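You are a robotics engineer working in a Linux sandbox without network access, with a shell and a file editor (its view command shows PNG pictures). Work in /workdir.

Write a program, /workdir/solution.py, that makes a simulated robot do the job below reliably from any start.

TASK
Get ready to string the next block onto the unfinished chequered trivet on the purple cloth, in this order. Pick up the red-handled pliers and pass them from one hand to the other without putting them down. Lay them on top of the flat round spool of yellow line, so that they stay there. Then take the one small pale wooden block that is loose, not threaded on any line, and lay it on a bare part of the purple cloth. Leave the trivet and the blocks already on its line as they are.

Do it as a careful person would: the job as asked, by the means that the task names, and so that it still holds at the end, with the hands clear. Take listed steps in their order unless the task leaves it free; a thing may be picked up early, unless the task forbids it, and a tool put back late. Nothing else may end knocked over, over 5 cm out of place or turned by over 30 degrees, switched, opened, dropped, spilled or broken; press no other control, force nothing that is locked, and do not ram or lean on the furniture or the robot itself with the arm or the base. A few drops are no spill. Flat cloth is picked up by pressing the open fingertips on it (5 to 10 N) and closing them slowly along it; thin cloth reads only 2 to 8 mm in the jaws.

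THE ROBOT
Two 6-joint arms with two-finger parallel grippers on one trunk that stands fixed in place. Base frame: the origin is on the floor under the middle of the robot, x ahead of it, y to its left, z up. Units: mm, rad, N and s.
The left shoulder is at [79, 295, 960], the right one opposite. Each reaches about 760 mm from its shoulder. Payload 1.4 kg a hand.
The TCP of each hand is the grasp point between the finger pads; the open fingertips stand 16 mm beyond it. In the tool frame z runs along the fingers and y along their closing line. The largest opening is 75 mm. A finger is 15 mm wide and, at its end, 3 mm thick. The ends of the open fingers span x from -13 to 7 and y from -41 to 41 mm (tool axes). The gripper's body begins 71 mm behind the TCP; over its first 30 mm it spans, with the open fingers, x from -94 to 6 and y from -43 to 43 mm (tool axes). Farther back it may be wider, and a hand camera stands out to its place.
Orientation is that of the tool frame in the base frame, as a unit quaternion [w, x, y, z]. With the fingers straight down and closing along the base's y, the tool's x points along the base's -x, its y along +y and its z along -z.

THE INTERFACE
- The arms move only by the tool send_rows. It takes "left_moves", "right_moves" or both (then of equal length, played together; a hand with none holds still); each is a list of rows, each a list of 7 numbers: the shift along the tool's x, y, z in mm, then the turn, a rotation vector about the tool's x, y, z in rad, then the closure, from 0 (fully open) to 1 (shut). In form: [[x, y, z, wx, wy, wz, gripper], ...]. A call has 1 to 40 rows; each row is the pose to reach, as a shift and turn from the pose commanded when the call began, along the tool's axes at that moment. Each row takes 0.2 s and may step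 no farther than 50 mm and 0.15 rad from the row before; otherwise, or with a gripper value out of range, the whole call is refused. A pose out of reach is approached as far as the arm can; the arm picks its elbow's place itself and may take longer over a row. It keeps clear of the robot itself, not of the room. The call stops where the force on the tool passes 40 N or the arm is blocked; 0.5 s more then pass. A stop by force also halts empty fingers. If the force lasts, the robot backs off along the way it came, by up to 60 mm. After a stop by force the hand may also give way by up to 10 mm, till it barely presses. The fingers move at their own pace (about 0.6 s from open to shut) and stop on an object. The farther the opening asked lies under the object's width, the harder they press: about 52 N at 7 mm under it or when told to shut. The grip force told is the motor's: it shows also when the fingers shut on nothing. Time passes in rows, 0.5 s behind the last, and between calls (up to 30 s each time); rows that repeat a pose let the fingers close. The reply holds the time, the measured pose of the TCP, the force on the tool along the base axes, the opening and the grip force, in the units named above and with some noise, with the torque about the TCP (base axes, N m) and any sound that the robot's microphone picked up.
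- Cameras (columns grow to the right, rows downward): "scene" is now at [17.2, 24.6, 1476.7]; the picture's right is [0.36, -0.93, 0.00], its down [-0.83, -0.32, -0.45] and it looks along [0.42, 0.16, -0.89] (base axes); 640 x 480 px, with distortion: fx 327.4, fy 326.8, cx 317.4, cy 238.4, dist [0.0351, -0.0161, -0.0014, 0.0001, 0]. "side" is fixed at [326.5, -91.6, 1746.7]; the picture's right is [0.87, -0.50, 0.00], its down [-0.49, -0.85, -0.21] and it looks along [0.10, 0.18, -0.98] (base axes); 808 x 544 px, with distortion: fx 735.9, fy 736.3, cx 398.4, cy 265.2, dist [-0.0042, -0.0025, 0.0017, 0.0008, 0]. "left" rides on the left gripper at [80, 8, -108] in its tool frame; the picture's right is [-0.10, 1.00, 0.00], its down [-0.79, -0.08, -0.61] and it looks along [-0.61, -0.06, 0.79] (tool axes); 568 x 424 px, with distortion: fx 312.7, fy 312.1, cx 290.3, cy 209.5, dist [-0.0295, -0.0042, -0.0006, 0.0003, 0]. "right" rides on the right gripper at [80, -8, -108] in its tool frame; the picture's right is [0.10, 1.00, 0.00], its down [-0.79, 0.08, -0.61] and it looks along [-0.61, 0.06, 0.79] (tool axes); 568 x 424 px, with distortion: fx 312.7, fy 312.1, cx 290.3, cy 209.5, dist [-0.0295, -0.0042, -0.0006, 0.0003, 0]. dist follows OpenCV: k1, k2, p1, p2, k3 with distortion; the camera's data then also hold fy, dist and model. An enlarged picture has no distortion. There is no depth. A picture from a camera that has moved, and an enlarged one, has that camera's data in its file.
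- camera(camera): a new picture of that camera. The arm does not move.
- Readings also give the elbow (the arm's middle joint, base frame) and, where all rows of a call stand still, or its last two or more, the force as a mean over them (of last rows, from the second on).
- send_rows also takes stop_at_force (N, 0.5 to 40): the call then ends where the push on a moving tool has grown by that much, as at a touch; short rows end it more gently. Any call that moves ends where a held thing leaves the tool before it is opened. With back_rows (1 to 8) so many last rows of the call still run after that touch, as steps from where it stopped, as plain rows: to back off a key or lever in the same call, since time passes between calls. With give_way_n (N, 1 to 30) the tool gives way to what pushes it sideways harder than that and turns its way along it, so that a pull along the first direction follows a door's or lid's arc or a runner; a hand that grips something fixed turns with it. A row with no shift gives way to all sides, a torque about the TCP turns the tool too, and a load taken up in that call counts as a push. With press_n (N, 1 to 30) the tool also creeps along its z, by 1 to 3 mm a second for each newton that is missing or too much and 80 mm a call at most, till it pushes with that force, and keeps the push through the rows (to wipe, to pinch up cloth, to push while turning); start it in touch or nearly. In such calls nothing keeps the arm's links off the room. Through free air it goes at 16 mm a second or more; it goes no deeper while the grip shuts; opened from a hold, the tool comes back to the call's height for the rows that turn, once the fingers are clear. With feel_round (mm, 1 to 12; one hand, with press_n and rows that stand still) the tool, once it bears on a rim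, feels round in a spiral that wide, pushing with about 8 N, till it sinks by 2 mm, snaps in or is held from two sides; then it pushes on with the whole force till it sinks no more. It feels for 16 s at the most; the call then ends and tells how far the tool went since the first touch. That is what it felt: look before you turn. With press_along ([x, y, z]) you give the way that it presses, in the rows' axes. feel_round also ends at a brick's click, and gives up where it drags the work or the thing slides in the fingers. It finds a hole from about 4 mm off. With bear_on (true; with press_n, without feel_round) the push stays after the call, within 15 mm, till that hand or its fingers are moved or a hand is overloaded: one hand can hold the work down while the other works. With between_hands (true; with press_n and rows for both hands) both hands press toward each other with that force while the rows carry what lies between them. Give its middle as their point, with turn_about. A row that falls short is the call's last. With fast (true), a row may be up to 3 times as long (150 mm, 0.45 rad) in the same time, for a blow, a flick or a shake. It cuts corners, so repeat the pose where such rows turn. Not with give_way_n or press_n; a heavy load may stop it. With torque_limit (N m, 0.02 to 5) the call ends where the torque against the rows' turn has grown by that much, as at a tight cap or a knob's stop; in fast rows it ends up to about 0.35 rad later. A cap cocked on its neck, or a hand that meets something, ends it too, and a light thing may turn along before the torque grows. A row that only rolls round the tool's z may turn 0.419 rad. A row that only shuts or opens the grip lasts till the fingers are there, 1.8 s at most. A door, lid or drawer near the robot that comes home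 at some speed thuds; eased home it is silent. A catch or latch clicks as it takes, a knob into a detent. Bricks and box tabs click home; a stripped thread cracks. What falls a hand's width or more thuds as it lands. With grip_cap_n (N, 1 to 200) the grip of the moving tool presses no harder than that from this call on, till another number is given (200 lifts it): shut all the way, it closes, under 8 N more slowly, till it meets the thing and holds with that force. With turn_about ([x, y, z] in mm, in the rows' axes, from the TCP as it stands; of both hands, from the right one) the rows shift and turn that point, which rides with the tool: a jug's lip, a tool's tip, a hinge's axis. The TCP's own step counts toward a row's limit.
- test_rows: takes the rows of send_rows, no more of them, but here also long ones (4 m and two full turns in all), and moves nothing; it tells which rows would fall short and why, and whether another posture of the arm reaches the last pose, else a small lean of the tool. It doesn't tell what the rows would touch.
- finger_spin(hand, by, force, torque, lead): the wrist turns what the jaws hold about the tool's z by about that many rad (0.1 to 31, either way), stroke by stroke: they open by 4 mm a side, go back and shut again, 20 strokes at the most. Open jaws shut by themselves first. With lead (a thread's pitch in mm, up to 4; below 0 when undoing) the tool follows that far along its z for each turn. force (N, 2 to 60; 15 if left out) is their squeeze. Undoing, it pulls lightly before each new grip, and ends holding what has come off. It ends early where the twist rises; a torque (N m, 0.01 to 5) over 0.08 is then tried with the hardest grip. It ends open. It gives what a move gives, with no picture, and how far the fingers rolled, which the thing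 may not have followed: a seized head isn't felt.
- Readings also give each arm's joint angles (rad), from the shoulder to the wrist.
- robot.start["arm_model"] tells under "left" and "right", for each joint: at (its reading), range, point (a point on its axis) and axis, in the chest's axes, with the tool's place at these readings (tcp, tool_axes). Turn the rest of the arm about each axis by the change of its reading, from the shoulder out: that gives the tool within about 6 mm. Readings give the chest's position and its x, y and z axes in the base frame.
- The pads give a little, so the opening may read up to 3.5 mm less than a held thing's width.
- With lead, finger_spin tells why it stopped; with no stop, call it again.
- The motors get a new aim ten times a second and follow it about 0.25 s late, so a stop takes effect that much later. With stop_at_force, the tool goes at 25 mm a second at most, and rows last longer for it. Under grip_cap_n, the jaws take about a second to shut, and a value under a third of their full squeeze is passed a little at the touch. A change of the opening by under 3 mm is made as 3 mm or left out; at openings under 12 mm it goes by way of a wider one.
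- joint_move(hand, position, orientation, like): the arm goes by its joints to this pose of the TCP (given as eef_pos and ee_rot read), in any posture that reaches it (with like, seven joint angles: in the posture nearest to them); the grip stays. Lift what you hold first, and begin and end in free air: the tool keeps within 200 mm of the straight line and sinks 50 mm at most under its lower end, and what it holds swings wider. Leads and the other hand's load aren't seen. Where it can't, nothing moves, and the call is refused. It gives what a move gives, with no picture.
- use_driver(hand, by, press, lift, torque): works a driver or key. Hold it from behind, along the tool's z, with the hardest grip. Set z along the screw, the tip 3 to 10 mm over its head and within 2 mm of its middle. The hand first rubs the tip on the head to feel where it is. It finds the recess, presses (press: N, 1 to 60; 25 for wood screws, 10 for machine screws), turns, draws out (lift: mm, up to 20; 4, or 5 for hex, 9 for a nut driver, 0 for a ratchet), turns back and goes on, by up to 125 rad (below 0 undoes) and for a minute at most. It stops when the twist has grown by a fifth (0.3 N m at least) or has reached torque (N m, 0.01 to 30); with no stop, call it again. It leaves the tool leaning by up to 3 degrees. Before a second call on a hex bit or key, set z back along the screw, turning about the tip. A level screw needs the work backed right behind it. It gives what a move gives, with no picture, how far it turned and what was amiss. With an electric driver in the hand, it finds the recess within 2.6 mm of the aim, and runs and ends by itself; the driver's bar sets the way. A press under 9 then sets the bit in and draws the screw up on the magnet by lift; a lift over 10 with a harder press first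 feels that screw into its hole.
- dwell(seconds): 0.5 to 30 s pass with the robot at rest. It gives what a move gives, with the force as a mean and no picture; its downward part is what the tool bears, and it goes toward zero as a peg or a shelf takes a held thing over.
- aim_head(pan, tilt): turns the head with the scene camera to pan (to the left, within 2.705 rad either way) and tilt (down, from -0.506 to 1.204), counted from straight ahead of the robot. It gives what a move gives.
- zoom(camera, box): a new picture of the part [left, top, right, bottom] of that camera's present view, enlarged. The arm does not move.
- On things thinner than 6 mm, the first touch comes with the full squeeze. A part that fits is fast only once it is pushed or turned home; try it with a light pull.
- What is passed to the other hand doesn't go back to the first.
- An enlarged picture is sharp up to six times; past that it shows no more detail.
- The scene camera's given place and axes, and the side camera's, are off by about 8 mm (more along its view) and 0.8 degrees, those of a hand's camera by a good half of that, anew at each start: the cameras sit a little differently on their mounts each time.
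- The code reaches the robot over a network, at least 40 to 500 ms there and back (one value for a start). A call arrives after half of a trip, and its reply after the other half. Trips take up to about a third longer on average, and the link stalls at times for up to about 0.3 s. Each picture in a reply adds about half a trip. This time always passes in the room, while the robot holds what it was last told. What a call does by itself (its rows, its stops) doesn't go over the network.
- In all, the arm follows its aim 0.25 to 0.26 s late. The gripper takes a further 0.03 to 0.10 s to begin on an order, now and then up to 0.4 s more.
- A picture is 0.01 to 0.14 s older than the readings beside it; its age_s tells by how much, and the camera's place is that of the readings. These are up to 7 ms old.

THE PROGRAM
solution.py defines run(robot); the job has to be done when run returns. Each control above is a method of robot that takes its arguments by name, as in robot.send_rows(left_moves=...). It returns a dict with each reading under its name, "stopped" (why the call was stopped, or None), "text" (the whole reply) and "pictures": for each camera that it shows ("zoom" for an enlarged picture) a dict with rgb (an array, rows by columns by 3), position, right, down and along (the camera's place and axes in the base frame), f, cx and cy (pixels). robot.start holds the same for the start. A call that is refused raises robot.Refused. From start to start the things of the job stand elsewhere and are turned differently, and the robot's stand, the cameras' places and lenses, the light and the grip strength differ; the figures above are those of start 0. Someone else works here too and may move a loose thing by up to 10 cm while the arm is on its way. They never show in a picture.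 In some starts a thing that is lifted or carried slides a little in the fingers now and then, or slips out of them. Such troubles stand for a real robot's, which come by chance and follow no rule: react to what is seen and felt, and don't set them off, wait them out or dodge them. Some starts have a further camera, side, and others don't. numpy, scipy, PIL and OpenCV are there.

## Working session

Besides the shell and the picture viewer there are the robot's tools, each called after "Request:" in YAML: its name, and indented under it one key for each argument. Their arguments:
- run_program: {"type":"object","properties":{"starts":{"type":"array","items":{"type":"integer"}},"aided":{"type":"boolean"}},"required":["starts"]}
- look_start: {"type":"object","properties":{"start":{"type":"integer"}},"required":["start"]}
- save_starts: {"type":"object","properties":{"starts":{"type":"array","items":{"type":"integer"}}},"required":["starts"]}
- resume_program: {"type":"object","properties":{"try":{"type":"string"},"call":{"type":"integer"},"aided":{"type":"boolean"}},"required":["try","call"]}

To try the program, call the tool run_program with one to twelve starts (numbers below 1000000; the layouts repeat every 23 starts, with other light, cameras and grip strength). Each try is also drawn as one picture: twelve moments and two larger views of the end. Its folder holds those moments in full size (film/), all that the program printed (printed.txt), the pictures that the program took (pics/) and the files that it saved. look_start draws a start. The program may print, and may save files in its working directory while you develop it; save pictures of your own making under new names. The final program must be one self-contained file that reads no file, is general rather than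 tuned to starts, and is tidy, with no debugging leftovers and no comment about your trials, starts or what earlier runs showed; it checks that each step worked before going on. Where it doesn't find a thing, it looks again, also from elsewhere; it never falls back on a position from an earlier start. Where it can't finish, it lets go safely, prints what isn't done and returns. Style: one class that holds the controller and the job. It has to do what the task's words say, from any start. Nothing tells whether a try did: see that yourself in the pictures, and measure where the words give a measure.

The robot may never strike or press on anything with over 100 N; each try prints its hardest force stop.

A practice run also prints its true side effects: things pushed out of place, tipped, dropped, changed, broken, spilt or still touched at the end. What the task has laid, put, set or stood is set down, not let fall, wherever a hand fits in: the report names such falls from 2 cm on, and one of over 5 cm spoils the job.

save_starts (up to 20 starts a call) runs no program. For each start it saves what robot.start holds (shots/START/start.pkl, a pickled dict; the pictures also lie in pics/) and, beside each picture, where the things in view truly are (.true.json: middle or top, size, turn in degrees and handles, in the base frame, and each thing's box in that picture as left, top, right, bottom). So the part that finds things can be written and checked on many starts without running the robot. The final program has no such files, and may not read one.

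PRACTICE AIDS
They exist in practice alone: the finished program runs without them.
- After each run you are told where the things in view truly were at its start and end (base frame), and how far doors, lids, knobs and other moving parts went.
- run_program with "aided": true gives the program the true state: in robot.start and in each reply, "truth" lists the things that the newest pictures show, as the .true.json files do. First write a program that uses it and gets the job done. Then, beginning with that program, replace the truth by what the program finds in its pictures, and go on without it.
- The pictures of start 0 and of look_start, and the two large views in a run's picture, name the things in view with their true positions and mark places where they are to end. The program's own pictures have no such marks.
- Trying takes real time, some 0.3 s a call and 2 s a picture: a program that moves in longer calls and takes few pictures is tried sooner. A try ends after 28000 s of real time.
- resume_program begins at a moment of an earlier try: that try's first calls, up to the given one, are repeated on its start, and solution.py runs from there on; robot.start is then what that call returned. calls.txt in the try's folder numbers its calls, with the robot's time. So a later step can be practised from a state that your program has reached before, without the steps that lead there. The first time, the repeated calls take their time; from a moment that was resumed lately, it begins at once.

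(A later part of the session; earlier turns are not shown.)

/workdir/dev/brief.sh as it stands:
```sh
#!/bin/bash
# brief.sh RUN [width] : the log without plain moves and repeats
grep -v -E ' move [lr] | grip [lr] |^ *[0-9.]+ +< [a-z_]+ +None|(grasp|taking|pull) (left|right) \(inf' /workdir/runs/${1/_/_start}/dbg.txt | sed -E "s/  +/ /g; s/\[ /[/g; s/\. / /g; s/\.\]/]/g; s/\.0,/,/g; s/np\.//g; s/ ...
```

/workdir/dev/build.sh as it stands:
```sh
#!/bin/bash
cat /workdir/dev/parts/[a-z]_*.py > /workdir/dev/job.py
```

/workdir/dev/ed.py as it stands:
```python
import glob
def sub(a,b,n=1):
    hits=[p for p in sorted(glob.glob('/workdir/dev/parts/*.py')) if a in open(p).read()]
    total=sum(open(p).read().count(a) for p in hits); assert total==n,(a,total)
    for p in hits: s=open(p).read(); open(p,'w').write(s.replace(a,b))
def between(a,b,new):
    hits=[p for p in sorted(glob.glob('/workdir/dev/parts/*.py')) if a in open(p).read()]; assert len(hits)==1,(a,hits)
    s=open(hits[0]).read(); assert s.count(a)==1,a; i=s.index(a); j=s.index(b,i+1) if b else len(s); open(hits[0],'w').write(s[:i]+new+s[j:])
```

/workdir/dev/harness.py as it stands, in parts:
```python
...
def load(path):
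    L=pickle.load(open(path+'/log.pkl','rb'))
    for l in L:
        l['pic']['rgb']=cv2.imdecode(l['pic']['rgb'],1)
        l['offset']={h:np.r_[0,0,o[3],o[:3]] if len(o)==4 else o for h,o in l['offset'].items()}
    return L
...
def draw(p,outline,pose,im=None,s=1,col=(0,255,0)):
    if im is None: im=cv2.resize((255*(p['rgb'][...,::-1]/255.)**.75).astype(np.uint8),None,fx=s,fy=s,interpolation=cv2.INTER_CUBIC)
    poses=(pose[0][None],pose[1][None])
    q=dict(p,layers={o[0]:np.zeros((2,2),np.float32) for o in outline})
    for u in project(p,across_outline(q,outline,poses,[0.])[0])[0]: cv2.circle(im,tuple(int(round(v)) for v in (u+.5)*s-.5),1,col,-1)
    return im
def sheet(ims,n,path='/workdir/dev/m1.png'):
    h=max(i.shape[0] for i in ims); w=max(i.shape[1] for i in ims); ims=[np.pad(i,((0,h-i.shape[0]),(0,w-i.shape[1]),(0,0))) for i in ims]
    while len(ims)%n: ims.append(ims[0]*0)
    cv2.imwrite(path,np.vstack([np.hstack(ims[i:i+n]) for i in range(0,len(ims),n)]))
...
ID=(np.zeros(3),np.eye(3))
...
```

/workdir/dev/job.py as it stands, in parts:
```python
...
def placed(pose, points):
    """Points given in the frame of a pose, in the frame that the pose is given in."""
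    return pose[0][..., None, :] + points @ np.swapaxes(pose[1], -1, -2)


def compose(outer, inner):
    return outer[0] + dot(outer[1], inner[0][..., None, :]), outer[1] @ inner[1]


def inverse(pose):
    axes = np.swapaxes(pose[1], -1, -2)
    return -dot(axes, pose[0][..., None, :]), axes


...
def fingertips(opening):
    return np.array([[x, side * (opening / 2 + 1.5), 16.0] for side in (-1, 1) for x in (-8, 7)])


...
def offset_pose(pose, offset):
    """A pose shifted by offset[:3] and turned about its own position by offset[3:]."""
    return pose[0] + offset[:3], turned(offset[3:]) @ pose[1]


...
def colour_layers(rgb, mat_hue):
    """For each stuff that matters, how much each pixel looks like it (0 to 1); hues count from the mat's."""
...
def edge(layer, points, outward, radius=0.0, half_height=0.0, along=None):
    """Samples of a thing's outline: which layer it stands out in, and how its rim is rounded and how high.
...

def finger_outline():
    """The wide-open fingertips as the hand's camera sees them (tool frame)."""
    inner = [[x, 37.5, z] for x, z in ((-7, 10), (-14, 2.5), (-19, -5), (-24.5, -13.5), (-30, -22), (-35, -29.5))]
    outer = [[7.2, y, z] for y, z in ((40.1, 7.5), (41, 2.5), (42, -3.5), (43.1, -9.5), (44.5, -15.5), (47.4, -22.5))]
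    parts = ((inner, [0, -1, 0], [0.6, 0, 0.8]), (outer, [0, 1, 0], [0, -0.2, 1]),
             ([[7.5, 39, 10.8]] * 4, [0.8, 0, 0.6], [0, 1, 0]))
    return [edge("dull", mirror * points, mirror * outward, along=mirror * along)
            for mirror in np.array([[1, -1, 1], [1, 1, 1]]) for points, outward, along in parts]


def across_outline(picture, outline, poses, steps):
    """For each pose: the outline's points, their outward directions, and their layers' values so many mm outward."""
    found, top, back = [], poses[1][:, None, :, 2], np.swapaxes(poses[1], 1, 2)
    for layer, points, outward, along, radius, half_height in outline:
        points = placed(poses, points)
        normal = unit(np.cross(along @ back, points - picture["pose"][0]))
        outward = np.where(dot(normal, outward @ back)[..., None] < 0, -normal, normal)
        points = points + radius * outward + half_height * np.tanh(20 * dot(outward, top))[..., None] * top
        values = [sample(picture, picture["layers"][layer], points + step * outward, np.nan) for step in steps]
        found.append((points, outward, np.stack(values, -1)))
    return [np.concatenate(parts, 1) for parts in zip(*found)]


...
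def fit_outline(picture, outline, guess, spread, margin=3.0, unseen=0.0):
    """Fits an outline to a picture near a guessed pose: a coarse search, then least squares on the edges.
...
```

Request:
run_program:
  starts: [4,6,9,10,11,12]
  aided: true

```text
start 4: the program ran to its end; ended at 278 s after 101 calls; force stops 0; side effects: none; picture: runs/014_start4/film.png
truly, at the start (base frame, mm): pliers middle [292.0, 302.0, 768.0], turned -151.0 degrees; line spool middle [507.0, -61.0, 771.0], turned -3.0 degrees; pale wooden block middle [683.0, 146.0, 764.0], turned 11.0 degrees; microfibre cloth middle [491.0, 216.0, 761.0], its own corners [[456.0, 336.0, 762.0], [381.0, 153.0, 762.0], [527.0, 93.0, 762.0], [601.0, 282.0, 762.0]], 100% lying open; block pair middle [449.0, 265.0, 767.0], turned to 0.0 degrees (shut 0.0, open 16.0); block pair middle [442.0, 241.0, 767.0], turned to -1.5 degrees (shut 0.0, open 16.0); block pair middle [457.0, 290.0, 767.0], turned to 0.1 degrees (shut 0.0, open 16.0); block pair middle [434.0, 216.0, 767.0], turned to -0.1 degrees (shut 0.0, open 16.0); block pair middle [427.0, 191.0, 767.0], turned to -0.1 degrees (shut 0.0, open 16.0); block pair middle [474.0, 258.0, 766.0], turned to 0.0 degrees (shut 0.0, open 16.0); block pair middle [466.0, 233.0, 766.0], turned to -0.8 degrees (shut 0.0, open 16.0); block pair middle [481.0, 282.0, 766.0], turned to 0.1 degrees (shut 0.0, open 16.0); block pair middle [459.0, 208.0, 766.0], turned to -0.1 degrees (shut 0.0, open 16.0); inner strung block middle [452.0, 186.0, 766.0], turned -17.0 degrees; block pair middle [499.0, 250.0, 766.0], turned to 0.0 degrees (shut 0.0, open 16.0); unfinished trivet middle [491.0, 226.0, 766.0], turned -107.0 degrees
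truly, at the end (base frame, mm): pliers middle [498.0, -57.0, 790.0], turned 30.0 degrees; line spool middle [507.0, -61.0, 771.0], turned -3.0 degrees; pale wooden block middle [507.0, 127.0, 767.0], turned -3.0 degrees; microfibre cloth middle [492.0, 215.0, 761.0], its own corners [[456.0, 336.0, 762.0], [385.0, 151.0, 762.0], [530.0, 93.0, 762.0], [601.0, 282.0, 762.0]], 100% lying open; spool line middle [449.0, -44.0, 764.0]; rubber stamp middle [682.0, -308.0, 797.0], turned -135.0 degrees; block pair middle [457.0, 290.0, 767.0], turned to 0.0 degrees (shut 0.0, open 16.0); block pair middle [449.0, 265.0, 767.0], turned to 0.0 degrees (shut 0.0, open 16.0); block pair middle [442.0, 240.0, 767.0], turned to -1.5 degrees (shut 0.0, open 16.0)
truly, parts that move: block pair turns from 0 (shut) to 16 (open) degrees: 0 at the start, 0 to 0 on the way, 0 at the end; block pair turns from 0 (shut) to 16 (open) degrees: -1.5 at the start, -1.5 to -1.5 on the way, -1.5 at the end; block pair turns from 0 (shut) to 16 (open) degrees: 0.1 at the start, 0.1 to 0.1 on the way, 0.1 at the end; block pair turns from 0 (shut) to 16 (open) degrees: -0.1 at the start, -0.1 to -0.1 on the way, -0.1 at the end; block pair turns from 0 (shut) to 16 (open) degrees: -0.1 at the start, -0.1 to -0.1 on the way, -0.1 at the end; block pair turns from 0 (shut) to 16 (open) degrees: 0 at the start, 0 to 0 on the way, 0 at the end; block pair turns from 0 (shut) to 16 (open) degrees: -0.8 at the start, -0.8 to -0.8 on the way, -0.8 at the end; block pair turns from 0 (shut) to 16 (open) degrees: 0.1 at the start, 0.1 to 0.1 on the way, 0.1 at the end

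start 6: the program ran to its end; ended at 352 s after 112 calls; force stops 0; side effects: none; picture: runs/014_start6/film.png
truly, at the start (base frame, mm): pliers middle [369.0, 412.0, 768.0], turned 160.0 degrees; line spool middle [537.0, -39.0, 771.0], turned 101.0 degrees; pale wooden block middle [643.0, 47.0, 764.0], turned -141.0 degrees; microfibre cloth middle [491.0, 216.0, 761.0], its own corners [[456.0, 336.0, 762.0], [381.0, 153.0, 762.0], [527.0, 93.0, 762.0], [601.0, 282.0, 762.0]], 100% lying open; block pair middle [427.0, 191.0, 767.0], turned to -0.1 degrees (shut 0.0, open 16.0); block pair middle [434.0, 216.0, 767.0], turned to -0.1 degrees (shut 0.0, open 16.0); outer strung block middle [446.0, 160.0, 766.0], turned -3.0 degrees; working line middle [424.0, 116.0, 762.0]; inner strung block middle [452.0, 186.0, 766.0], turned -17.0 degrees; block pair middle [459.0, 208.0, 766.0], turned to -0.1 degrees (shut 0.0, open 16.0); block pair middle [442.0, 241.0, 767.0], turned to -1.5 degrees (shut 0.0, open 16.0); block pair middle [476.0, 176.0, 766.0], turned to -0.1 degrees (shut 0.0, open 16.0); block pair middle [466.0, 233.0, 766.0], turned to -0.8 degrees (shut 0.0, open 16.0); block pair middle [484.0, 201.0, 766.0], turned to -0.1 degrees (shut 0.0, open 16.0); block pair middle [449.0, 265.0, 767.0], turned to 0.0 degrees (shut 0.0, open 16.0); block pair middle [501.0, 169.0, 766.0], turned to -0.1 degrees (shut 0.0, open 16.0)
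truly, at the end (base frame, mm): pliers middle [525.0, -36.0, 790.0], turned 19.0 degrees; line spool middle [537.0, -39.0, 771.0], turned 101.0 degrees; pale wooden block middle [506.0, 127.0, 767.0], turned -135.0 degrees; microfibre cloth middle [493.0, 215.0, 761.0], its own corners [[456.0, 335.0, 762.0], [387.0, 150.0, 762.0], [531.0, 94.0, 762.0], [601.0, 282.0, 762.0]], 100% lying open; spool line middle [534.0, -100.0, 764.0]; block pair middle [456.0, 290.0, 767.0], turned to 0.0 degrees (shut 0.0, open 16.0); rubber stamp middle [682.0, -308.0, 797.0], turned -135.0 degrees
truly, parts that move: block pair turns from 0 (shut) to 16 (open) degrees: -0.1 at the start, -0.1 to -0.1 on the way, -0.1 at the end; block pair turns from 0 (shut) to 16 (open) degrees: -0.1 at the start, -0.1 to -0.1 on the way, -0.1 at the end; block pair turns from 0 (shut) to 16 (open) degrees: -0.1 at the start, -0.1 to -0.1 on the way, -0.1 at the end; block pair turns from 0 (shut) to 16 (open) degrees: -1.5 at the start, -1.5 to -1.5 on the way, -1.5 at the end; block pair turns from 0 (shut) to 16 (open) degrees: -0.1 at the start, -0.1 to -0.1 on the way, -0.1 at the end; block pair turns from 0 (shut) to 16 (open) degrees: -0.8 at the start, -0.8 to -0.8 on the way, -0.8 at the end; block pair turns from 0 (shut) to 16 (open) degrees: -0.1 at the start, -0.1 to -0.1 on the way, -0.1 at the end; block pair turns from 0 (shut) to 16 (open) degrees: 0 at the start, 0 to 0 on the way, 0 at the end

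start 9: the program ran to its end; ended at 270 s after 101 calls; force stops 0; side effects: none; picture: runs/014_start9/film.png
truly, at the start (base frame, mm): pliers middle [261.0, 399.0, 768.0], turned -40.0 degrees; line spool middle [462.0, -32.0, 771.0], turned 138.0 degrees; pale wooden block middle [648.0, 144.0, 764.0], turned 165.0 degrees; microfibre cloth middle [456.0, 251.0, 761.0], its own corners [[421.0, 372.0, 762.0], [345.0, 188.0, 762.0], [491.0, 129.0, 762.0], [566.0, 317.0, 762.0]], 100% lying open; threading needle middle [412.0, 69.0, 761.0], turned -35.0 degrees; block pair middle [391.0, 227.0, 767.0], turned to -0.1 degrees (shut 0.0, open 16.0); block pair middle [399.0, 251.0, 767.0], turned to -0.1 degrees (shut 0.0, open 16.0); block pair middle [406.0, 276.0, 767.0], turned to -1.5 degrees (shut 0.0, open 16.0); outer strung block middle [410.0, 196.0, 766.0], turned -3.0 degrees; inner strung block middle [417.0, 221.0, 766.0], turned -17.0 degrees; block pair middle [423.0, 244.0, 766.0], turned to -0.1 degrees (shut 0.0, open 16.0); working line middle [389.0, 152.0, 762.0]; block pair middle [414.0, 301.0, 767.0], turned to 0.0 degrees (shut 0.0, open 16.0); block pair middle [431.0, 268.0, 766.0], turned to -0.8 degrees (shut 0.0, open 16.0); block pair middle [441.0, 212.0, 766.0], turned to -0.1 degrees (shut 0.0, open 16.0); block pair middle [448.0, 236.0, 766.0], turned to -0.1 degrees (shut 0.0, open 16.0)
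truly, at the end (base frame, mm): pliers middle [463.0, -46.0, 790.0], turned 130.0 degrees; line spool middle [462.0, -32.0, 771.0], turned 138.0 degrees; pale wooden block middle [474.0, 160.0, 767.0], turned 170.0 degrees; microfibre cloth middle [457.0, 251.0, 761.0], its own corners [[421.0, 371.0, 762.0], [349.0, 187.0, 762.0], [493.0, 129.0, 762.0], [566.0, 317.0, 762.0]], 100% lying open; spool line middle [497.0, -83.0, 764.0]; rubber stamp middle [647.0, -272.0, 797.0], turned -135.0 degrees; block pair middle [421.0, 325.0, 767.0], turned to 0.1 degrees (shut 0.0, open 16.0); block pair middle [414.0, 301.0, 767.0], turned to 0.1 degrees (shut 0.0, open 16.0); block pair middle [406.0, 276.0, 767.0], turned to -1.5 degrees (shut 0.0, open 16.0); block pair middle [446.0, 318.0, 766.0], turned to 0.1 degrees (shut 0.0, open 16.0); block pair middle [399.0, 251.0, 767.0], turned to -0.0 degrees (shut 0.0, open 16.0); block pair middle [438.0, 293.0, 766.0], turned to 0.0 degrees (shut 0.0, open 16.0)
truly, parts that move: block pair turns from 0 (shut) to 16 (open) degrees: -0.1 at the start, -0.1 to -0 on the way, -0 at the end; block pair turns from 0 (shut) to 16 (open) degrees: -0.1 at the start, -0.1 to -0 on the way, -0 at the end; block pair turns from 0 (shut) to 16 (open) degrees: -1.5 at the start, -1.5 to -1.5 on the way, -1.5 at the end; block pair turns from 0 (shut) to 16 (open) degrees: -0.1 at the start, -0.1 to -0 on the way, -0 at the end; block pair turns from 0 (shut) to 16 (open) degrees: 0 at the start, 0 to 0.1 on the way, 0.1 at the end; block pair turns from 0 (shut) to 16 (open) degrees: -0.8 at the start, -0.8 to -0.8 on the way, -0.8 at the end; block pair turns from 0 (shut) to 16 (open) degrees: -0.1 at the start, -0.1 to -0 on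 the way, -0 at the end; block pair turns from 0 (shut) to 16 (open) degrees: -0.1 at the start, -0.1 to -0 on the way, -0 at the end

start 10: the program ran to its end; ended at 266 s after 103 calls; force stops 0; side effects: none; picture: runs/014_start10/film.png
truly, at the start (base frame, mm): pliers middle [271.0, 441.0, 768.0], turned -113.0 degrees; line spool middle [451.0, -52.0, 771.0], turned 62.0 degrees; pale wooden block middle [600.0, 71.0, 764.0], turned 149.0 degrees; microfibre cloth middle [456.0, 251.0, 761.0], its own corners [[421.0, 371.0, 762.0], [345.0, 188.0, 762.0], [492.0, 129.0, 762.0], [566.0, 317.0, 762.0]], 100% lying open; spool line middle [411.0, -98.0, 763.0]; working line middle [389.0, 152.0, 762.0]; block pair middle [391.0, 226.0, 767.0], turned to -0.1 degrees (shut 0.0, open 16.0); outer strung block middle [410.0, 196.0, 766.0], turned -3.0 degrees; block pair middle [399.0, 251.0, 767.0], turned to -0.1 degrees (shut 0.0, open 16.0); inner strung block middle [417.0, 221.0, 766.0], turned -17.0 degrees; threading needle middle [412.0, 69.0, 761.0], turned -35.0 degrees; block pair middle [424.0, 244.0, 766.0], turned to -0.1 degrees (shut 0.0, open 16.0); block pair middle [441.0, 212.0, 766.0], turned to -0.1 degrees (shut 0.0, open 16.0); block pair middle [406.0, 276.0, 767.0], turned to -1.5 degrees (shut 0.0, open 16.0); block pair middle [448.0, 236.0, 766.0], turned to -0.1 degrees (shut 0.0, open 16.0); block pair middle [431.0, 268.0, 766.0], turned to -0.8 degrees (shut 0.0, open 16.0)
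truly, at the end (base frame, mm): pliers middle [458.0, -63.0, 790.0], turned 140.0 degrees; line spool middle [451.0, -52.0, 771.0], turned 62.0 degrees; pale wooden block middle [465.0, 164.0, 766.0], turned 151.0 degrees; microfibre cloth middle [456.0, 251.0, 761.0], its own corners [[421.0, 371.0, 762.0], [346.0, 188.0, 762.0], [492.0, 129.0, 762.0], [566.0, 317.0, 762.0]], 100% lying open; spool line middle [411.0, -98.0, 763.0]; block pair middle [421.0, 325.0, 767.0], turned to 0.1 degrees (shut 0.0, open 16.0); block pair middle [414.0, 301.0, 767.0], turned to 0.1 degrees (shut 0.0, open 16.0); rubber stamp middle [647.0, -272.0, 797.0], turned -135.0 degrees; block pair middle [406.0, 276.0, 767.0], turned to -1.5 degrees (shut 0.0, open 16.0); block pair middle [446.0, 318.0, 766.0], turned to 0.1 degrees (shut 0.0, open 16.0); block pair middle [399.0, 251.0, 767.0], turned to -0.0 degrees (shut 0.0, open 16.0); block pair middle [438.0, 293.0, 766.0], turned to 0.0 degrees (shut 0.0, open 16.0); block pair middle [391.0, 226.0, 767.0], turned to -0.0 degrees (shut 0.0, open 16.0); block pair middle [431.0, 268.0, 766.0], turned to -0.8 degrees (shut 0.0, open 16.0)
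truly, parts that move: block pair turns from 0 (shut) to 16 (open) degrees: -0.1 at the start, -0.1 to -0 on the way, -0 at the end; block pair turns from 0 (shut) to 16 (open) degrees: -0.1 at the start, -0.1 to -0 on the way, -0 at the end; block pair turns from 0 (shut) to 16 (open) degrees: -0.1 at the start, -0.1 to -0 on the way, -0 at the end; block pair turns from 0 (shut) to 16 (open) degrees: -0.1 at the start, -0.1 to -0.1 on the way, -0.1 at the end; block pair turns from 0 (shut) to 16 (open) degrees: -1.5 at the start, -1.5 to -1.5 on the way, -1.5 at the end; block pair turns from 0 (shut) to 16 (open) degrees: -0.1 at the start, -0.1 to -0 on the way, -0 at the end; block pair turns from 0 (shut) to 16 (open) degrees: -0.8 at the start, -0.8 to -0.8 on the way, -0.8 at the end; block pair turns from 0 (shut) to 16 (open) degrees: 0.1 at the start, 0.1 to 0.1 on the way, 0.1 at the end

start 11: the program ran to its end; ended at 276 s after 100 calls; force stops 0; side effects: none; picture: runs/014_start11/film.png
truly, at the start (base frame, mm): pliers middle [249.0, 446.0, 768.0], turned -75.0 degrees; line spool middle [498.0, -86.0, 771.0], turned 109.0 degrees; pale wooden block middle [561.0, 46.0, 764.0], turned 63.0 degrees; microfibre cloth middle [491.0, 216.0, 761.0], its own corners [[456.0, 336.0, 762.0], [381.0, 153.0, 762.0], [527.0, 93.0, 762.0], [601.0, 282.0, 762.0]], 100% lying open; threading needle middle [447.0, 34.0, 761.0], turned -35.0 degrees; spool line middle [504.0, -147.0, 764.0]; working line middle [424.0, 116.0, 762.0]; outer strung block middle [446.0, 160.0, 766.0], turned -3.0 degrees; block pair middle [427.0, 191.0, 767.0], turned to -0.1 degrees (shut 0.0, open 16.0); inner strung block middle [452.0,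 186.0, 766.0], turned -17.0 degrees; block pair middle [457.0, 290.0, 767.0], turned to 0.1 degrees (shut 0.0, open 16.0); block pair middle [476.0, 176.0, 766.0], turned to -0.1 degrees (shut 0.0, open 16.0); block pair middle [501.0, 169.0, 766.0], turned to -0.1 degrees (shut 0.0, open 16.0); block pair middle [449.0, 265.0, 767.0], turned to 0.0 degrees (shut 0.0, open 16.0); block pair middle [526.0, 161.0, 767.0], turned to -0.1 degrees (shut 0.0, open 16.0); line tail middle [547.0, 141.0, 764.0]
truly, at the end (base frame, mm): pliers middle [500.0, -101.0, 790.0], turned 130.0 degrees; line spool middle [498.0, -86.0, 771.0], turned 109.0 degrees; pale wooden block middle [508.0, 134.0, 766.0], turned 47.0 degrees; microfibre cloth middle [491.0, 216.0, 761.0], its own corners [[456.0, 336.0, 762.0], [381.0, 153.0, 762.0], [527.0, 94.0, 762.0], [601.0, 282.0, 762.0]], 100% lying open; spool line middle [504.0, -147.0, 764.0]; block pair middle [457.0, 290.0, 767.0], turned to 0.1 degrees (shut 0.0, open 16.0); rubber stamp middle [682.0, -307.0, 797.0], turned -135.0 degrees; block pair middle [449.0, 265.0, 767.0], turned to 0.1 degrees (shut 0.0, open 16.0)
truly, parts that move: block pair turns from 0 (shut) to 16 (open) degrees: -0.1 at the start, -0.1 to -0 on the way, -0 at the end; block pair turns from 0 (shut) to 16 (open) degrees: 0.1 at the start, 0.1 to 0.1 on the way, 0.1 at the end; block pair turns from 0 (shut) to 16 (open) degrees: -0.1 at the start, -0.1 to -0 on the way, -0 at the end; block pair turns from 0 (shut) to 16 (open) degrees: -0.1 at the start, -0.1 to -0 on the way, -0 at the end; block pair turns from 0 (shut) to 16 (open) degrees: 0 at the start, 0 to 0.1 on the way, 0.1 at the end; block pair turns from 0 (shut) to 16 (open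) degrees: -0.1 at the start, -0.1 to -0 on the way, -0 at the end; block pair turns from 0 (shut) to 16 (open) degrees: -0.1 at the start, -0.1 to -0.1 on the way, -0.1 at the end; block pair turns from 0 (shut) to 16 (open) degrees: -0.1 at the start, -0.1 to -0 on the way, -0 at the end

start 12: the program ran to its end; ended at 667 s after 327 calls; force stops 0; side effects: none; picture: runs/014_start12/film.png
truly, at the start (base frame, mm): pliers middle [271.0, 432.0, 768.0], turned -25.0 degrees; line spool middle [566.0, -11.0, 771.0], turned -78.0 degrees; pale wooden block middle [676.0, 28.0, 764.0], turned 15.0 degrees; microfibre cloth middle [491.0, 216.0, 761.0], its own corners [[456.0, 336.0, 762.0], [381.0, 153.0, 762.0], [527.0, 93.0, 762.0], [601.0, 282.0, 762.0]], 100% lying open; block pair middle [434.0, 216.0, 767.0], turned to -0.1 degrees (shut 0.0, open 16.0); block pair middle [442.0, 241.0, 767.0], turned to -1.5 degrees (shut 0.0, open 16.0); block pair middle [427.0, 191.0, 767.0], turned to -0.1 degrees (shut 0.0, open 16.0); block pair middle [449.0, 265.0, 767.0], turned to 0.0 degrees (shut 0.0, open 16.0); block pair middle [457.0, 290.0, 767.0], turned to 0.1 degrees (shut 0.0, open 16.0); block pair middle [459.0, 208.0, 766.0], turned to -0.1 degrees (shut 0.0, open 16.0); block pair middle [466.0, 233.0, 766.0], turned to -0.8 degrees (shut 0.0, open 16.0); inner strung block middle [452.0, 186.0, 766.0], turned -17.0 degrees; block pair middle [474.0, 258.0, 766.0], turned to 0.0 degrees (shut 0.0, open 16.0); outer strung block middle [446.0, 160.0, 766.0], turned -3.0 degrees; block pair middle [481.0, 282.0, 766.0], turned to 0.1 degrees (shut 0.0, open 16.0); block pair middle [484.0, 201.0, 766.0], turned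 to -0.1 degrees (shut 0.0, open 16.0)
truly, at the end (base frame, mm): pliers middle [271.0, 432.0, 768.0], turned -25.0 degrees; line spool middle [566.0, -11.0, 771.0], turned -78.0 degrees; pale wooden block middle [615.0, 75.0, 764.0], turned 29.0 degrees; microfibre cloth middle [491.0, 216.0, 761.0], its own corners [[456.0, 336.0, 762.0], [381.0, 153.0, 762.0], [527.0, 93.0, 762.0], [601.0, 282.0, 762.0]], 100% lying open; block pair middle [457.0, 290.0, 767.0], turned to 0.1 degrees (shut 0.0, open 16.0); rubber stamp middle [682.0, -308.0, 797.0], turned -135.0 degrees; block pair middle [449.0, 265.0, 767.0], turned to 0.0 degrees (shut 0.0, open 16.0); block pair middle [442.0, 241.0, 767.0], turned to -1.5 degrees (shut 0.0, open 16.0)
truly, parts that move: block pair turns from 0 (shut) to 16 (open) degrees: -0.1 at the start, -0.1 to -0.1 on the way, -0.1 at the end; block pair turns from 0 (shut) to 16 (open) degrees: -1.5 at the start, -1.5 to -1.5 on the way, -1.5 at the end; block pair turns from 0 (shut) to 16 (open) degrees: -0.1 at the start, -0.1 to -0.1 on the way, -0.1 at the end; block pair turns from 0 (shut) to 16 (open) degrees: 0 at the start, 0 to 0 on the way, 0 at the end; block pair turns from 0 (shut) to 16 (open) degrees: 0.1 at the start, 0.1 to 0.1 on the way, 0.1 at the end; block pair turns from 0 (shut) to 16 (open) degrees: -0.1 at the start, -0.1 to -0.1 on the way, -0.1 at the end; block pair turns from 0 (shut) to 16 (open) degrees: -0.8 at the start, -0.8 to -0.8 on the way, -0.8 at the end; block pair turns from 0 (shut) to 16 (open) degrees: 0 at the start, 0 to 0 on the way, 0 at the end
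Not done: pass the pliers from one hand to the other
Not done: lay the pliers on the spool
Not done: lay the loose block on the cloth
```

```bash
cd /workdir; dev/brief.sh 014_12 150 | head -50 | tail -38; python dev/show.py 014_12 s0 12 13 14 15 16
```

```text
 63 = pliers_grasp left (0.7, [319 429 776.9] z(156,8), 55.0)
 63 = taking right (1.4, [-26 0 4.9] z(0,21))
 63 = taking left (1.9, [-26 0 4.9] z(0,21))
 63 > pick_up left pliers pliers_grasp 200
 63 = pliers_grasp left (0.7, [319 429 776.9] z(156,8), 55.0)
 85 sight #12 l pliers [267 452 768 ]@-25 0.96/0.52 off [-4 12 9] [1 2 -2.2] true [271, 432, 768.0]@-25
 85 = pliers_grasp left (0, [313 431 776.9] z(155,8), 55.0)
 89 sight #13 l pliers [268 453 768 ]@-25 0.96/0.55 off [-4 12 10] [1 2 -2.3] true [271, 432, 768.0]@-25
 93 sight #14 l pliers [268 454 768 ]@-25 0.96/0.56 off [-4 12 10] [1 2 -2.2] true [271, 432, 768.0]@-25
 96 sight #15 l pliers [269 453 768 ]@-25 0.93/0.56 off [-4 12 11] [1 2 -2.1] true [271, 432, 768.0]@-25
 96 = descend left False
 100 sight #16 l pliers [268 452 768 ]@-25 0.95/0.54 off [-4 12 9] [1 2 -1.9] true [271, 432, 768.0]@-25
 100 = pliers_grasp left (0, [314 430 776.9] z(155,8), 55.0)
 103 sight #17 l pliers [268 452 768 ]@-25 0.97/0.56 off [-4 12 10] [1 2 -2 ] true [271, 432, 768.0]@-25
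 106 sight #18 l pliers [268 454 768 ]@-25 0.96/0.54 off [-4 12 10] [1 2 -2.2] true [271, 432, 768.0]@-25
 110 sight #19 l pliers [268 454 768 ]@-25 0.94/0.55 off [-4 12 11] [1 2 -2.2] true [271, 432, 768.0]@-25
 110 = descend left False
 114 sight #20 l pliers [269 452 768 ]@-25 0.93/0.54 off [-4 12 9] [1 2 -1.9] true [271, 432, 768.0]@-25
 114 = pliers_grasp left (0, [314 431 776.9] z(155,8), 55.0)
 117 sight #21 l pliers [268 453 768 ]@-25 0.94/0.56 off [-4 12 10] [1 2 -2.1] true [271, 432, 768.0]@-25
 120 sight #22 l pliers [268 453 768 ]@-25 0.96/0.55 off [-4 12 10] [1 2 -2.2] true [271, 432, 768.0]@-25
 124 sight #23 l pliers [268 454 768 ]@-25 0.94/0.54 off [-4 12 11] [1 2 -2.3] true [271, 432, 768.0]@-25
 124 = descend left False
 128 sight #24 l pliers [269 452 768]@-25 0.96/0.54 off [-4 12 9] [1 2 -1.9] true [271, 432, 768.0]@-25
 128 = pliers_grasp left (0, [314 430 776.9] z(155,8), 55.0)
 131 sight #25 l pliers [268 452 768 ]@-25 0.96/0.57 off [-4 12 10] [1 2 -2 ] true [271, 432, 768.0]@-25
 134 sight #26 l pliers [268 452 768 ]@-25 0.96/0.54 off [-4 12 10] [1 2 -2 ] true [271, 432, 768.0]@-25
 138 sight #27 l pliers [269 454 768 ]@-25 0.94/0.55 off [-4 12 11] [1 2 -2.2] true [271, 432, 768.0]@-25
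 138 = descend left False
 142 sight #28 l pliers [269 451 768 ]@-25 0.97/0.55 off [-4 12 9] [1 2 -1.9] true [271, 432, 768.0]@-25
 142 = pliers_grasp left (0, [314 430 776.9] z(155,8), 55.0)
 145 sight #29 l pliers [269 452 768 ]@-25 0.96/0.56 off [-4 12 10] [1 2 -2 ] true [271, 432, 768.0]@-25
 148 sight #30 l pliers [268 454 768 ]@-25 0.96/0.54 off [-4 12 10] [1 2 -2.2] true [271, 432, 768.0]@-25
 152 sight #31 l pliers [269 454 768 ]@-25 0.94/0.54 off [-4 12 11] [1 2 -2.2] true [271, 432, 768.0]@-25
 152 = descend left False
 156 sight #32 l pliers [268 451 768 ]@-25 0.94/0.54 off [-4 12 9] [1 2 -1.9] true [271, 432, 768.0]@-25
 156 = pliers_grasp left (0, [314 430 776.9] z(155,8), 55.0)
 158 sight #33 l pliers [268 453 768 ]@-25 0.96/0.56 off [-4 12 10] [1 2 -2.2] true [271, 432, 768.0]@-25
```

View /workdir/dev/m1.png

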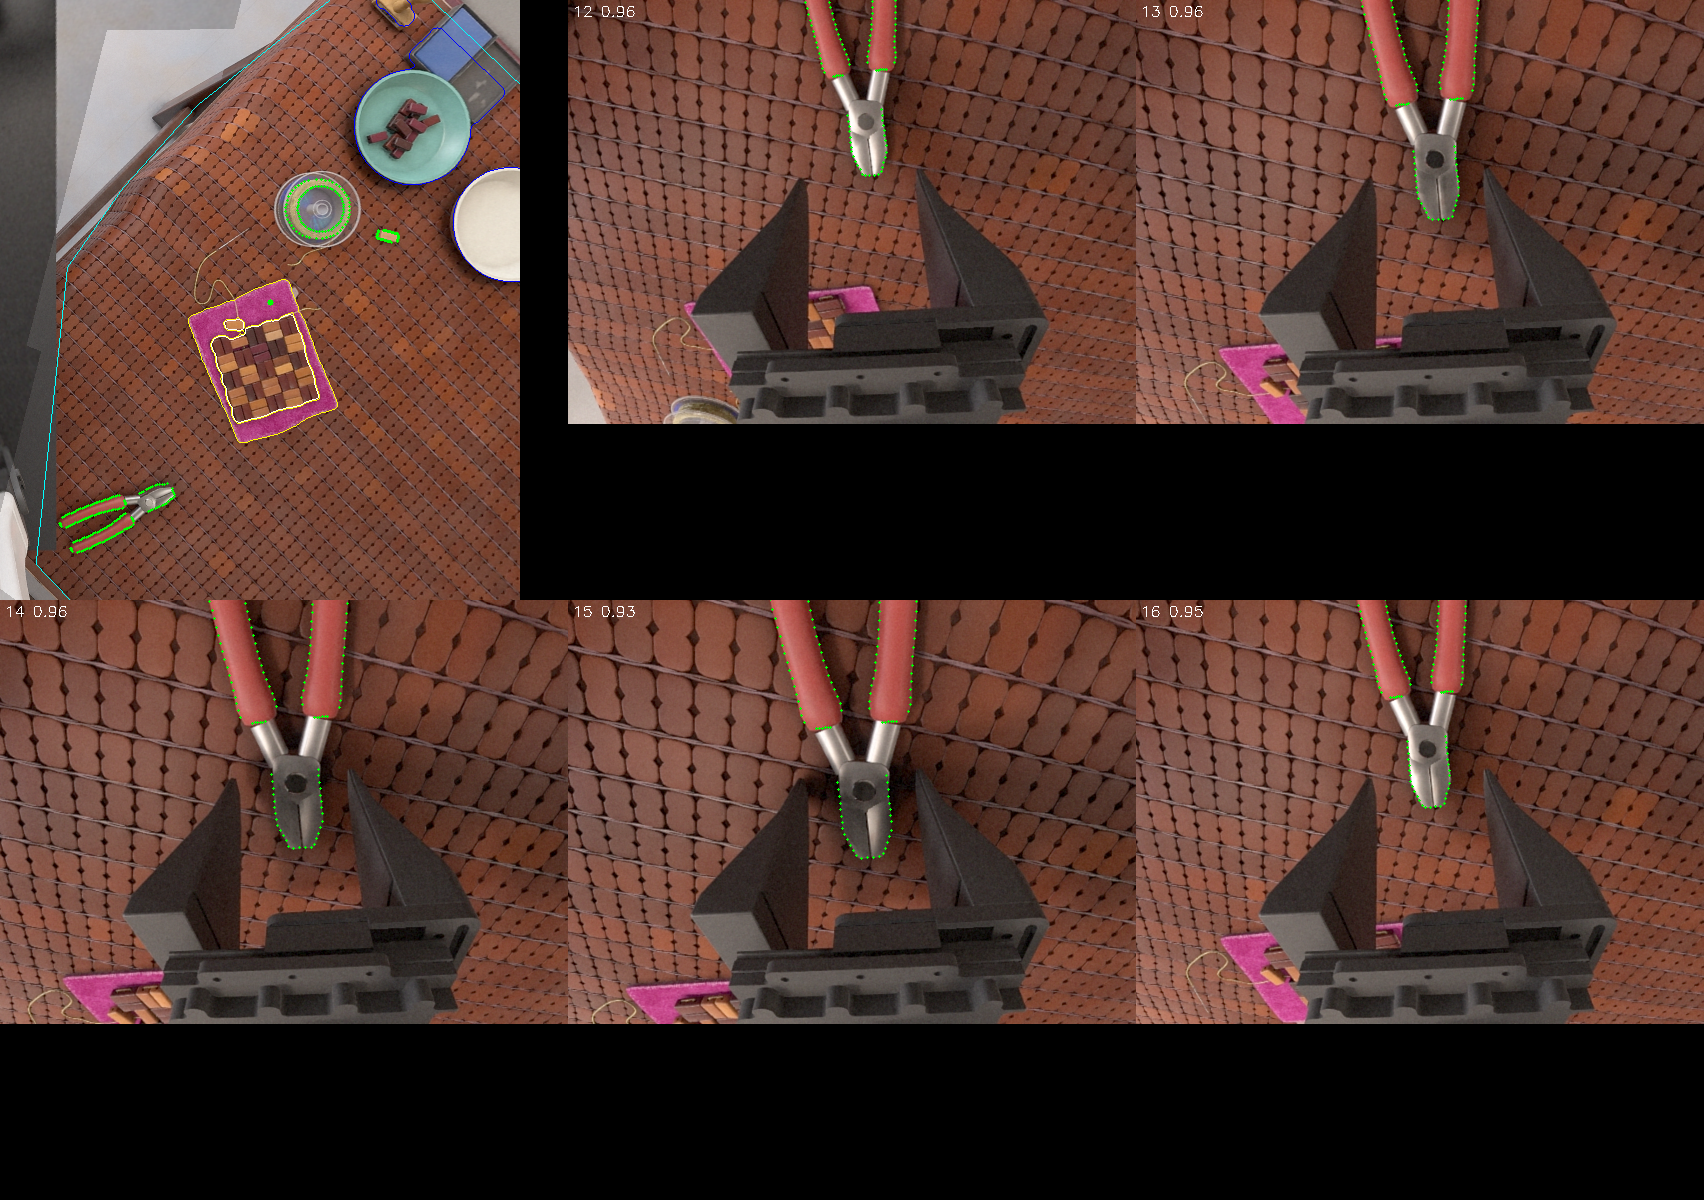

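```bash
cd /workdir; grep -E 'move l' runs/014_start12/dbg.txt | sed -n '10,20p'; cat > dev/t11.py <<'E'
import sys; sys.path.insert(0,'/workdir/dev')
from harness import *
import glob
for run in sorted(glob.glob('/workdir/runs/'+sys.argv[1]+'_start*')):
    L=pickle.load(open(run+'/log.pkl','rb')); M=pickle.load(open(run+'/moves.pkl','rb')); out=[]
    for m in M:
        if not m['learn']:
            l=[l for l in L if l['cam']==m['hand'] and np.allclose(l['reading'][m['hand']][0],m['read'][0],atol=.5)]
            if l:
                l=l[0]; h=m['hand']; t=offset_pose(l['reading'][h],l['offset'][h]); out.append('%s%s %.1f'%(h[0],(m['load'] or '-')[0],placed(t,fingertips(l['opening'][h]))[:,2].min()-760))
    print(run[-10:],out[:8],{h[0]:(v[0].round(1).tolist(),round(float(v[1]),2)) for h,v in L[-1]['mount'].items()})
E
python dev/t11.py '01[234]' | sed "s/'//g"
```

```text
  93.2    move l [314. 432. 793.] err [-1.3  0.2 -1.5] [-0.1  0.2  0. ] trim [1. 0. 1.] op 55.4 
  96.8    move l [314. 432. 783.] err [ 0.3 -0.8 13.5] [-0.1  0.  -0.4] trim [1. 0. 1.] op 55.4 nolearn
 100.7    move l [318. 430. 834.] err [ 1.  -0.6 -0.6] [ 0.1 -0.1 -0.1] trim [1. 0. 1.] op 55.4 
 103.3    move l [316. 430. 817.] err [-0.6  0.   0.2] [-0.1  0.2  0. ] trim [1. 0. 1.] op 55.4 
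 106.8    move l [315. 431. 796.] err [-0.7  0.3  1.3] [0.  0.3 0.1] trim [2. 0. 1.] op 55.4 
 110.8    move l [314. 432. 784.] err [ 0.4 -1.  13.8] [ 0.3 -0.2 -0.3] trim [2. 0. 1.] op 55.4 nolearn
 114.9    move l [319. 430. 834.] err [ 1.6 -0.6 -0.6] [ 0.1 -0.5 -0.1] trim [1. 1. 1.] op 55.4 
 117.3    move l [315. 430. 817.] err [-2.1  0.2  0.6] [ 0.3 -0.3  0.2] trim [2. 0. 1.] op 55.4 
 120.7    move l [315. 432. 795.] err [-0.8 -0.2  0.4] [-0.1  0.3 -0.2] trim [2. 1. 0.] op 55.4 
 124.6    move l [315. 433. 784.] err [ 1.4 -0.3 13.6] [ 0.1 -0.  -0.2] trim [2. 1. 0.] op 55.4 nolearn
 128.6    move l [321. 432. 834.] err [ 3.1  0.5 -0.2] [-0.  -0.1 -0.1] trim [1. 0. 1.] op 55.4 
012_start3 [l- -2.0, rp 25.1, l- 7.1] {l: ([-1.3, -1.6, 1.0], 1.29), r: ([-0.4, 3.4, -3.5], 1.03)}
012_start5 [l- 9.1, l- 0.0, rp 20.2, rp 20.7, l- 7.5] {l: ([-0.6, -3.3, 2.1], 1.32), r: ([-1.9, 1.9, 4.9], 1.08)}
012_start8 [l- 9.6, l- 9.9, l- 10.7, l- 10.2, l- 9.4, l- 10.3, l- 9.7, l- 10.1] {l: ([-7.7, -1.1, 3.8], 1.1), r: ([-0.9, 4.2, 2.5], 1.16)}
013_start3 [l- -2.0, rp 24.2, l- -0.6, l- -0.6, lb 0.7] {l: ([-1.3, -1.6, 1.0], 1.29), r: ([-0.4, 3.4, -3.4], 1.03)}
013_start5 [l- 2.4, l- 0.1, rp 23.1, l- 0.1, lb 0.7] {l: ([-0.6, -3.3, 2.1], 1.32), r: ([-1.9, 1.9, 4.9], 1.08)}
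013_start7 [l- -0.4, rp 21.9, l- 1.7, l- -0.7, lb 1.1] {l: ([-6.6, -7.2, 5.5], 1.24), r: ([1.7, 1.7, -1.6], 1.05)}
013_start8 [l- 5.6, l- 2.5, l- -0.4, rp 20.8, l- -1.4, lb 0.5] {l: ([-7.7, -1.1, 3.8], 1.1), r: ([-0.9, 4.2, 2.5], 1.16)}
14_start10 [l- -2.3, rp 19.3, l- -2.0, lb -2.3] {l: ([1.4, -0.7, 0.6], 1.3), r: ([1.7, 5.8, 0.7], 1.16)}
14_start11 [l- 2.0, rp 14.5, r- -1.0, rb 1.9] {l: ([2.6, -2.4, -0.2], 1.01), r: ([-0.5, 4.6, -1.1], 1.16)}
14_start12 [l- 3.8, l- 7.7, l- 7.7, l- 7.6, l- 7.7, l- 7.7, l- 7.7, l- 8.0] {l: ([5.7, -2.1, -3.5], 1.12), r: ([-6.3, -2.5, 5.7], 1.15)}
014_start4 [l- -0.6, rp 22.1, l- -0.5, lb 0.8] {l: ([4.1, -1.0, 0.8], 1.25), r: ([4.7, -2.8, 2.0], 1.24)}
014_start6 [l- 2.3, rp 20.8, l- 3.3, l- 1.2, lb 2.7] {l: ([5.3, -3.1, -2.1], 1.26), r: ([0.9, -5.3, 0.7], 1.25)}
014_start9 [l- -2.3, rp 11.6, l- -1.7, lb 0.6] {l: ([-5.3, 0.2, 2.5], 1.14), r: ([-1.6, -0.6, 1.3], 1.24)}
```

```bash
cd /workdir; cat > dev/t12.py <<'E'
import sys; sys.path.insert(0,'/workdir/dev')
from harness import *
ims=[]
for run,i in (('014_start12',0),('014_start12',1),('014_start6',0),('014_start10',0)):
    l=load('/workdir/runs/'+run)[i]; pose,o,r,g=l['fits'][0]; print(run,r[0][0],r[1:],l['pic']['f'],l['opening'])
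    ims.append(draw(dict(l['pic'],pose=pose),o,r[0],s=3)[420:900,450:1350])
sheet(ims,2)
E
python dev/t12.py
```

```text
014_start12 [-5.75  2.11  3.5 ] (np.float64(1.124655842781067), np.float64(1.0)) 312.7 {'left': 75.0, 'right': 75.0}
014_start12 [ 6.31  2.48 -5.74] (np.float64(1.1548443883657455), np.float64(1.0)) 312.7 {'left': 75.0, 'right': 75.0}
014_start6 [-5.34  3.13  2.09] (np.float64(1.2634567022323608), np.float64(1.0)) 312.7 {'left': 75.0, 'right': 75.0}
014_start10 [-1.38  0.67 -0.59] (np.float64(1.3048166185617447), np.float64(1.0)) 312.7 {'left': 75.0, 'right': 75.0}
```

View /workdir/dev/m1.png

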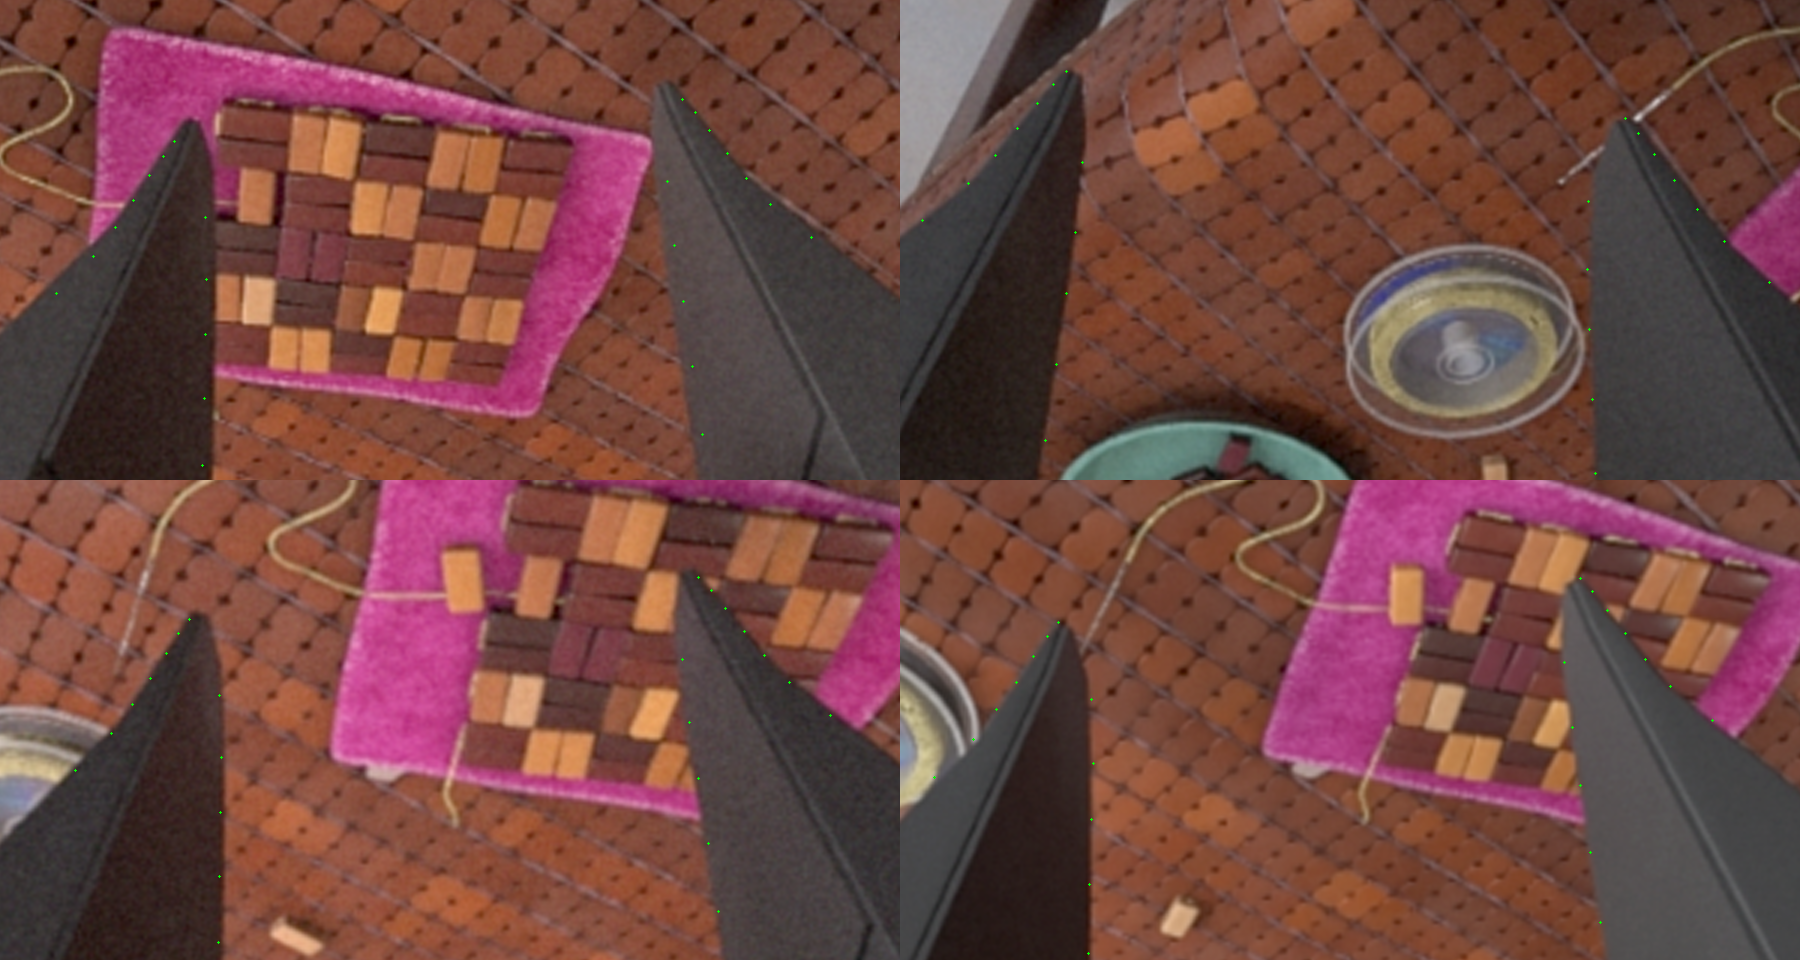

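```bash
cd /workdir; python - <<'E'
import sys; sys.path.insert(0,'/workdir/dev')
from ed import *
between('def finger_outline','def across_outline','''def finger_outline(opening):
    """The fingertips as the hand's camera sees them (tool frame)."""
    inner = [[x, 0, z] for x, z in ((-7, 10), (-14, 2.5), (-19, -5), (-24.5, -13.5), (-30, -22), (-35, -29.5))]
    outer = [[7.2, y, z] for y, z in ((2.6, 7.5), (3.5, 2.5), (4.5, -3.5), (5.6, -9.5), (7, -15.5), (9.9, -22.5))]
    parts = ((inner, [0, -1, 0], [0.6, 0, 0.8]), (outer, [0, 1, 0], [0, -0.2, 1]),
             ([[7.5, 1.5, 10.8]] * 4, [0.8, 0, 0.6], [0, 1, 0]))
    return [edge("dull", mirror * np.add(points, [0, opening / 2, 0]), mirror * outward, along=mirror * along)
            for mirror in np.array([[1, -1, 1], [1, 1, 1]]) for points, outward, along in parts]


''')
E
dev/build.sh; cat > dev/t12.py <<'E'
import sys; sys.path.insert(0,'/workdir/dev')
from harness import *
import glob
for run in sorted(glob.glob('/workdir/runs/01[34]_start*')):
    L=load(run)[:45]
    for h in ['left']:
        out=[]
        for l in L:
            if l['cam']==h and not l['held'][h] and l['opening'][h]>30:
                p=dict(l['pic']); p['pose']=compose(inverse(l['reading'][h]),p['pose']); p['layers']=colour_layers(p['rgb'],l['hue'][h])
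                (s,_),m,_=fit_outline(p,finger_outline(l['opening'][h]),ID,[4,4,4,0,0,0],1.5); out.append([l['opening'][h],m,*-s])
        o=np.array(out); print(run[-10:],'z:',' '.join('%d:%.0f'%(a[0],a[4]) for a in o[:14]),'med',np.median(o[:,2:],0),'first',o[0,2:])
E
python dev/t12.py
```

```text
013_start3 z: 75:1 55:1 55:1 55:1 54:1 34:2 34:2 34:2 34:1 33:2 med [-1.35 -2.05  1.26] first [-1.28 -1.6   0.77]
013_start5 z: 75:2 54:2 54:2 54:2 54:2 34:2 34:2 34:0 34:1 med [-0.78 -3.3   1.71] first [-0.53 -3.3   1.71]
013_start7 z: 75:4 54:4 54:3 54:4 54:-2 46:1 46:2 46:3 46:3 med [-5.89 -7.08  2.88] first [-6.48 -7.13  4.39]
013_start8 z: 75:3 54:3 54:3 54:3 54:2 47:2 47:3 47:1 47:-0 med [-6.78 -0.68  2.5 ] first [-7.45 -1.03  2.5 ]
14_start10 z: 75:1 55:-1 55:2 55:2 55:2 34:3 34:3 34:3 34:2 33:3 med [ 0.99 -0.22  2.24] first [ 1.38 -0.67  0.59]
14_start11 z: 75:-0 55:-0 55:0 55:-1 55:1 med [ 1.44 -1.21 -0.24] first [ 2.69 -2.38 -0.31]
14_start12 z: 75:-3 55:-2 55:-0 55:-2 55:-2 55:-1 55:-1 55:-1 55:-1 55:-1 55:-2 55:-1 55:-0 55:-2 med [ 4.06 -1.84 -1.22] first [ 5.75 -2.11 -3.5 ]
014_start4 z: 75:1 54:2 54:2 54:2 54:2 35:3 35:2 35:1 35:2 33:2 med [ 2.61 -0.5   2.11] first [ 4.08 -0.99  0.81]
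014_start6 z: 75:-2 55:-1 55:-1 55:-1 54:-1 47:-0 47:0 47:0 47:-3 45:-1 med [ 3.34 -3.39 -1.06] first [ 5.34 -3.13 -2.09]
014_start9 z: 75:3 55:3 55:0 55:2 54:2 35:2 35:1 35:2 35:2 33:2 med [-5.32  0.28  2.01] first [-5.27  0.16  2.52]
```

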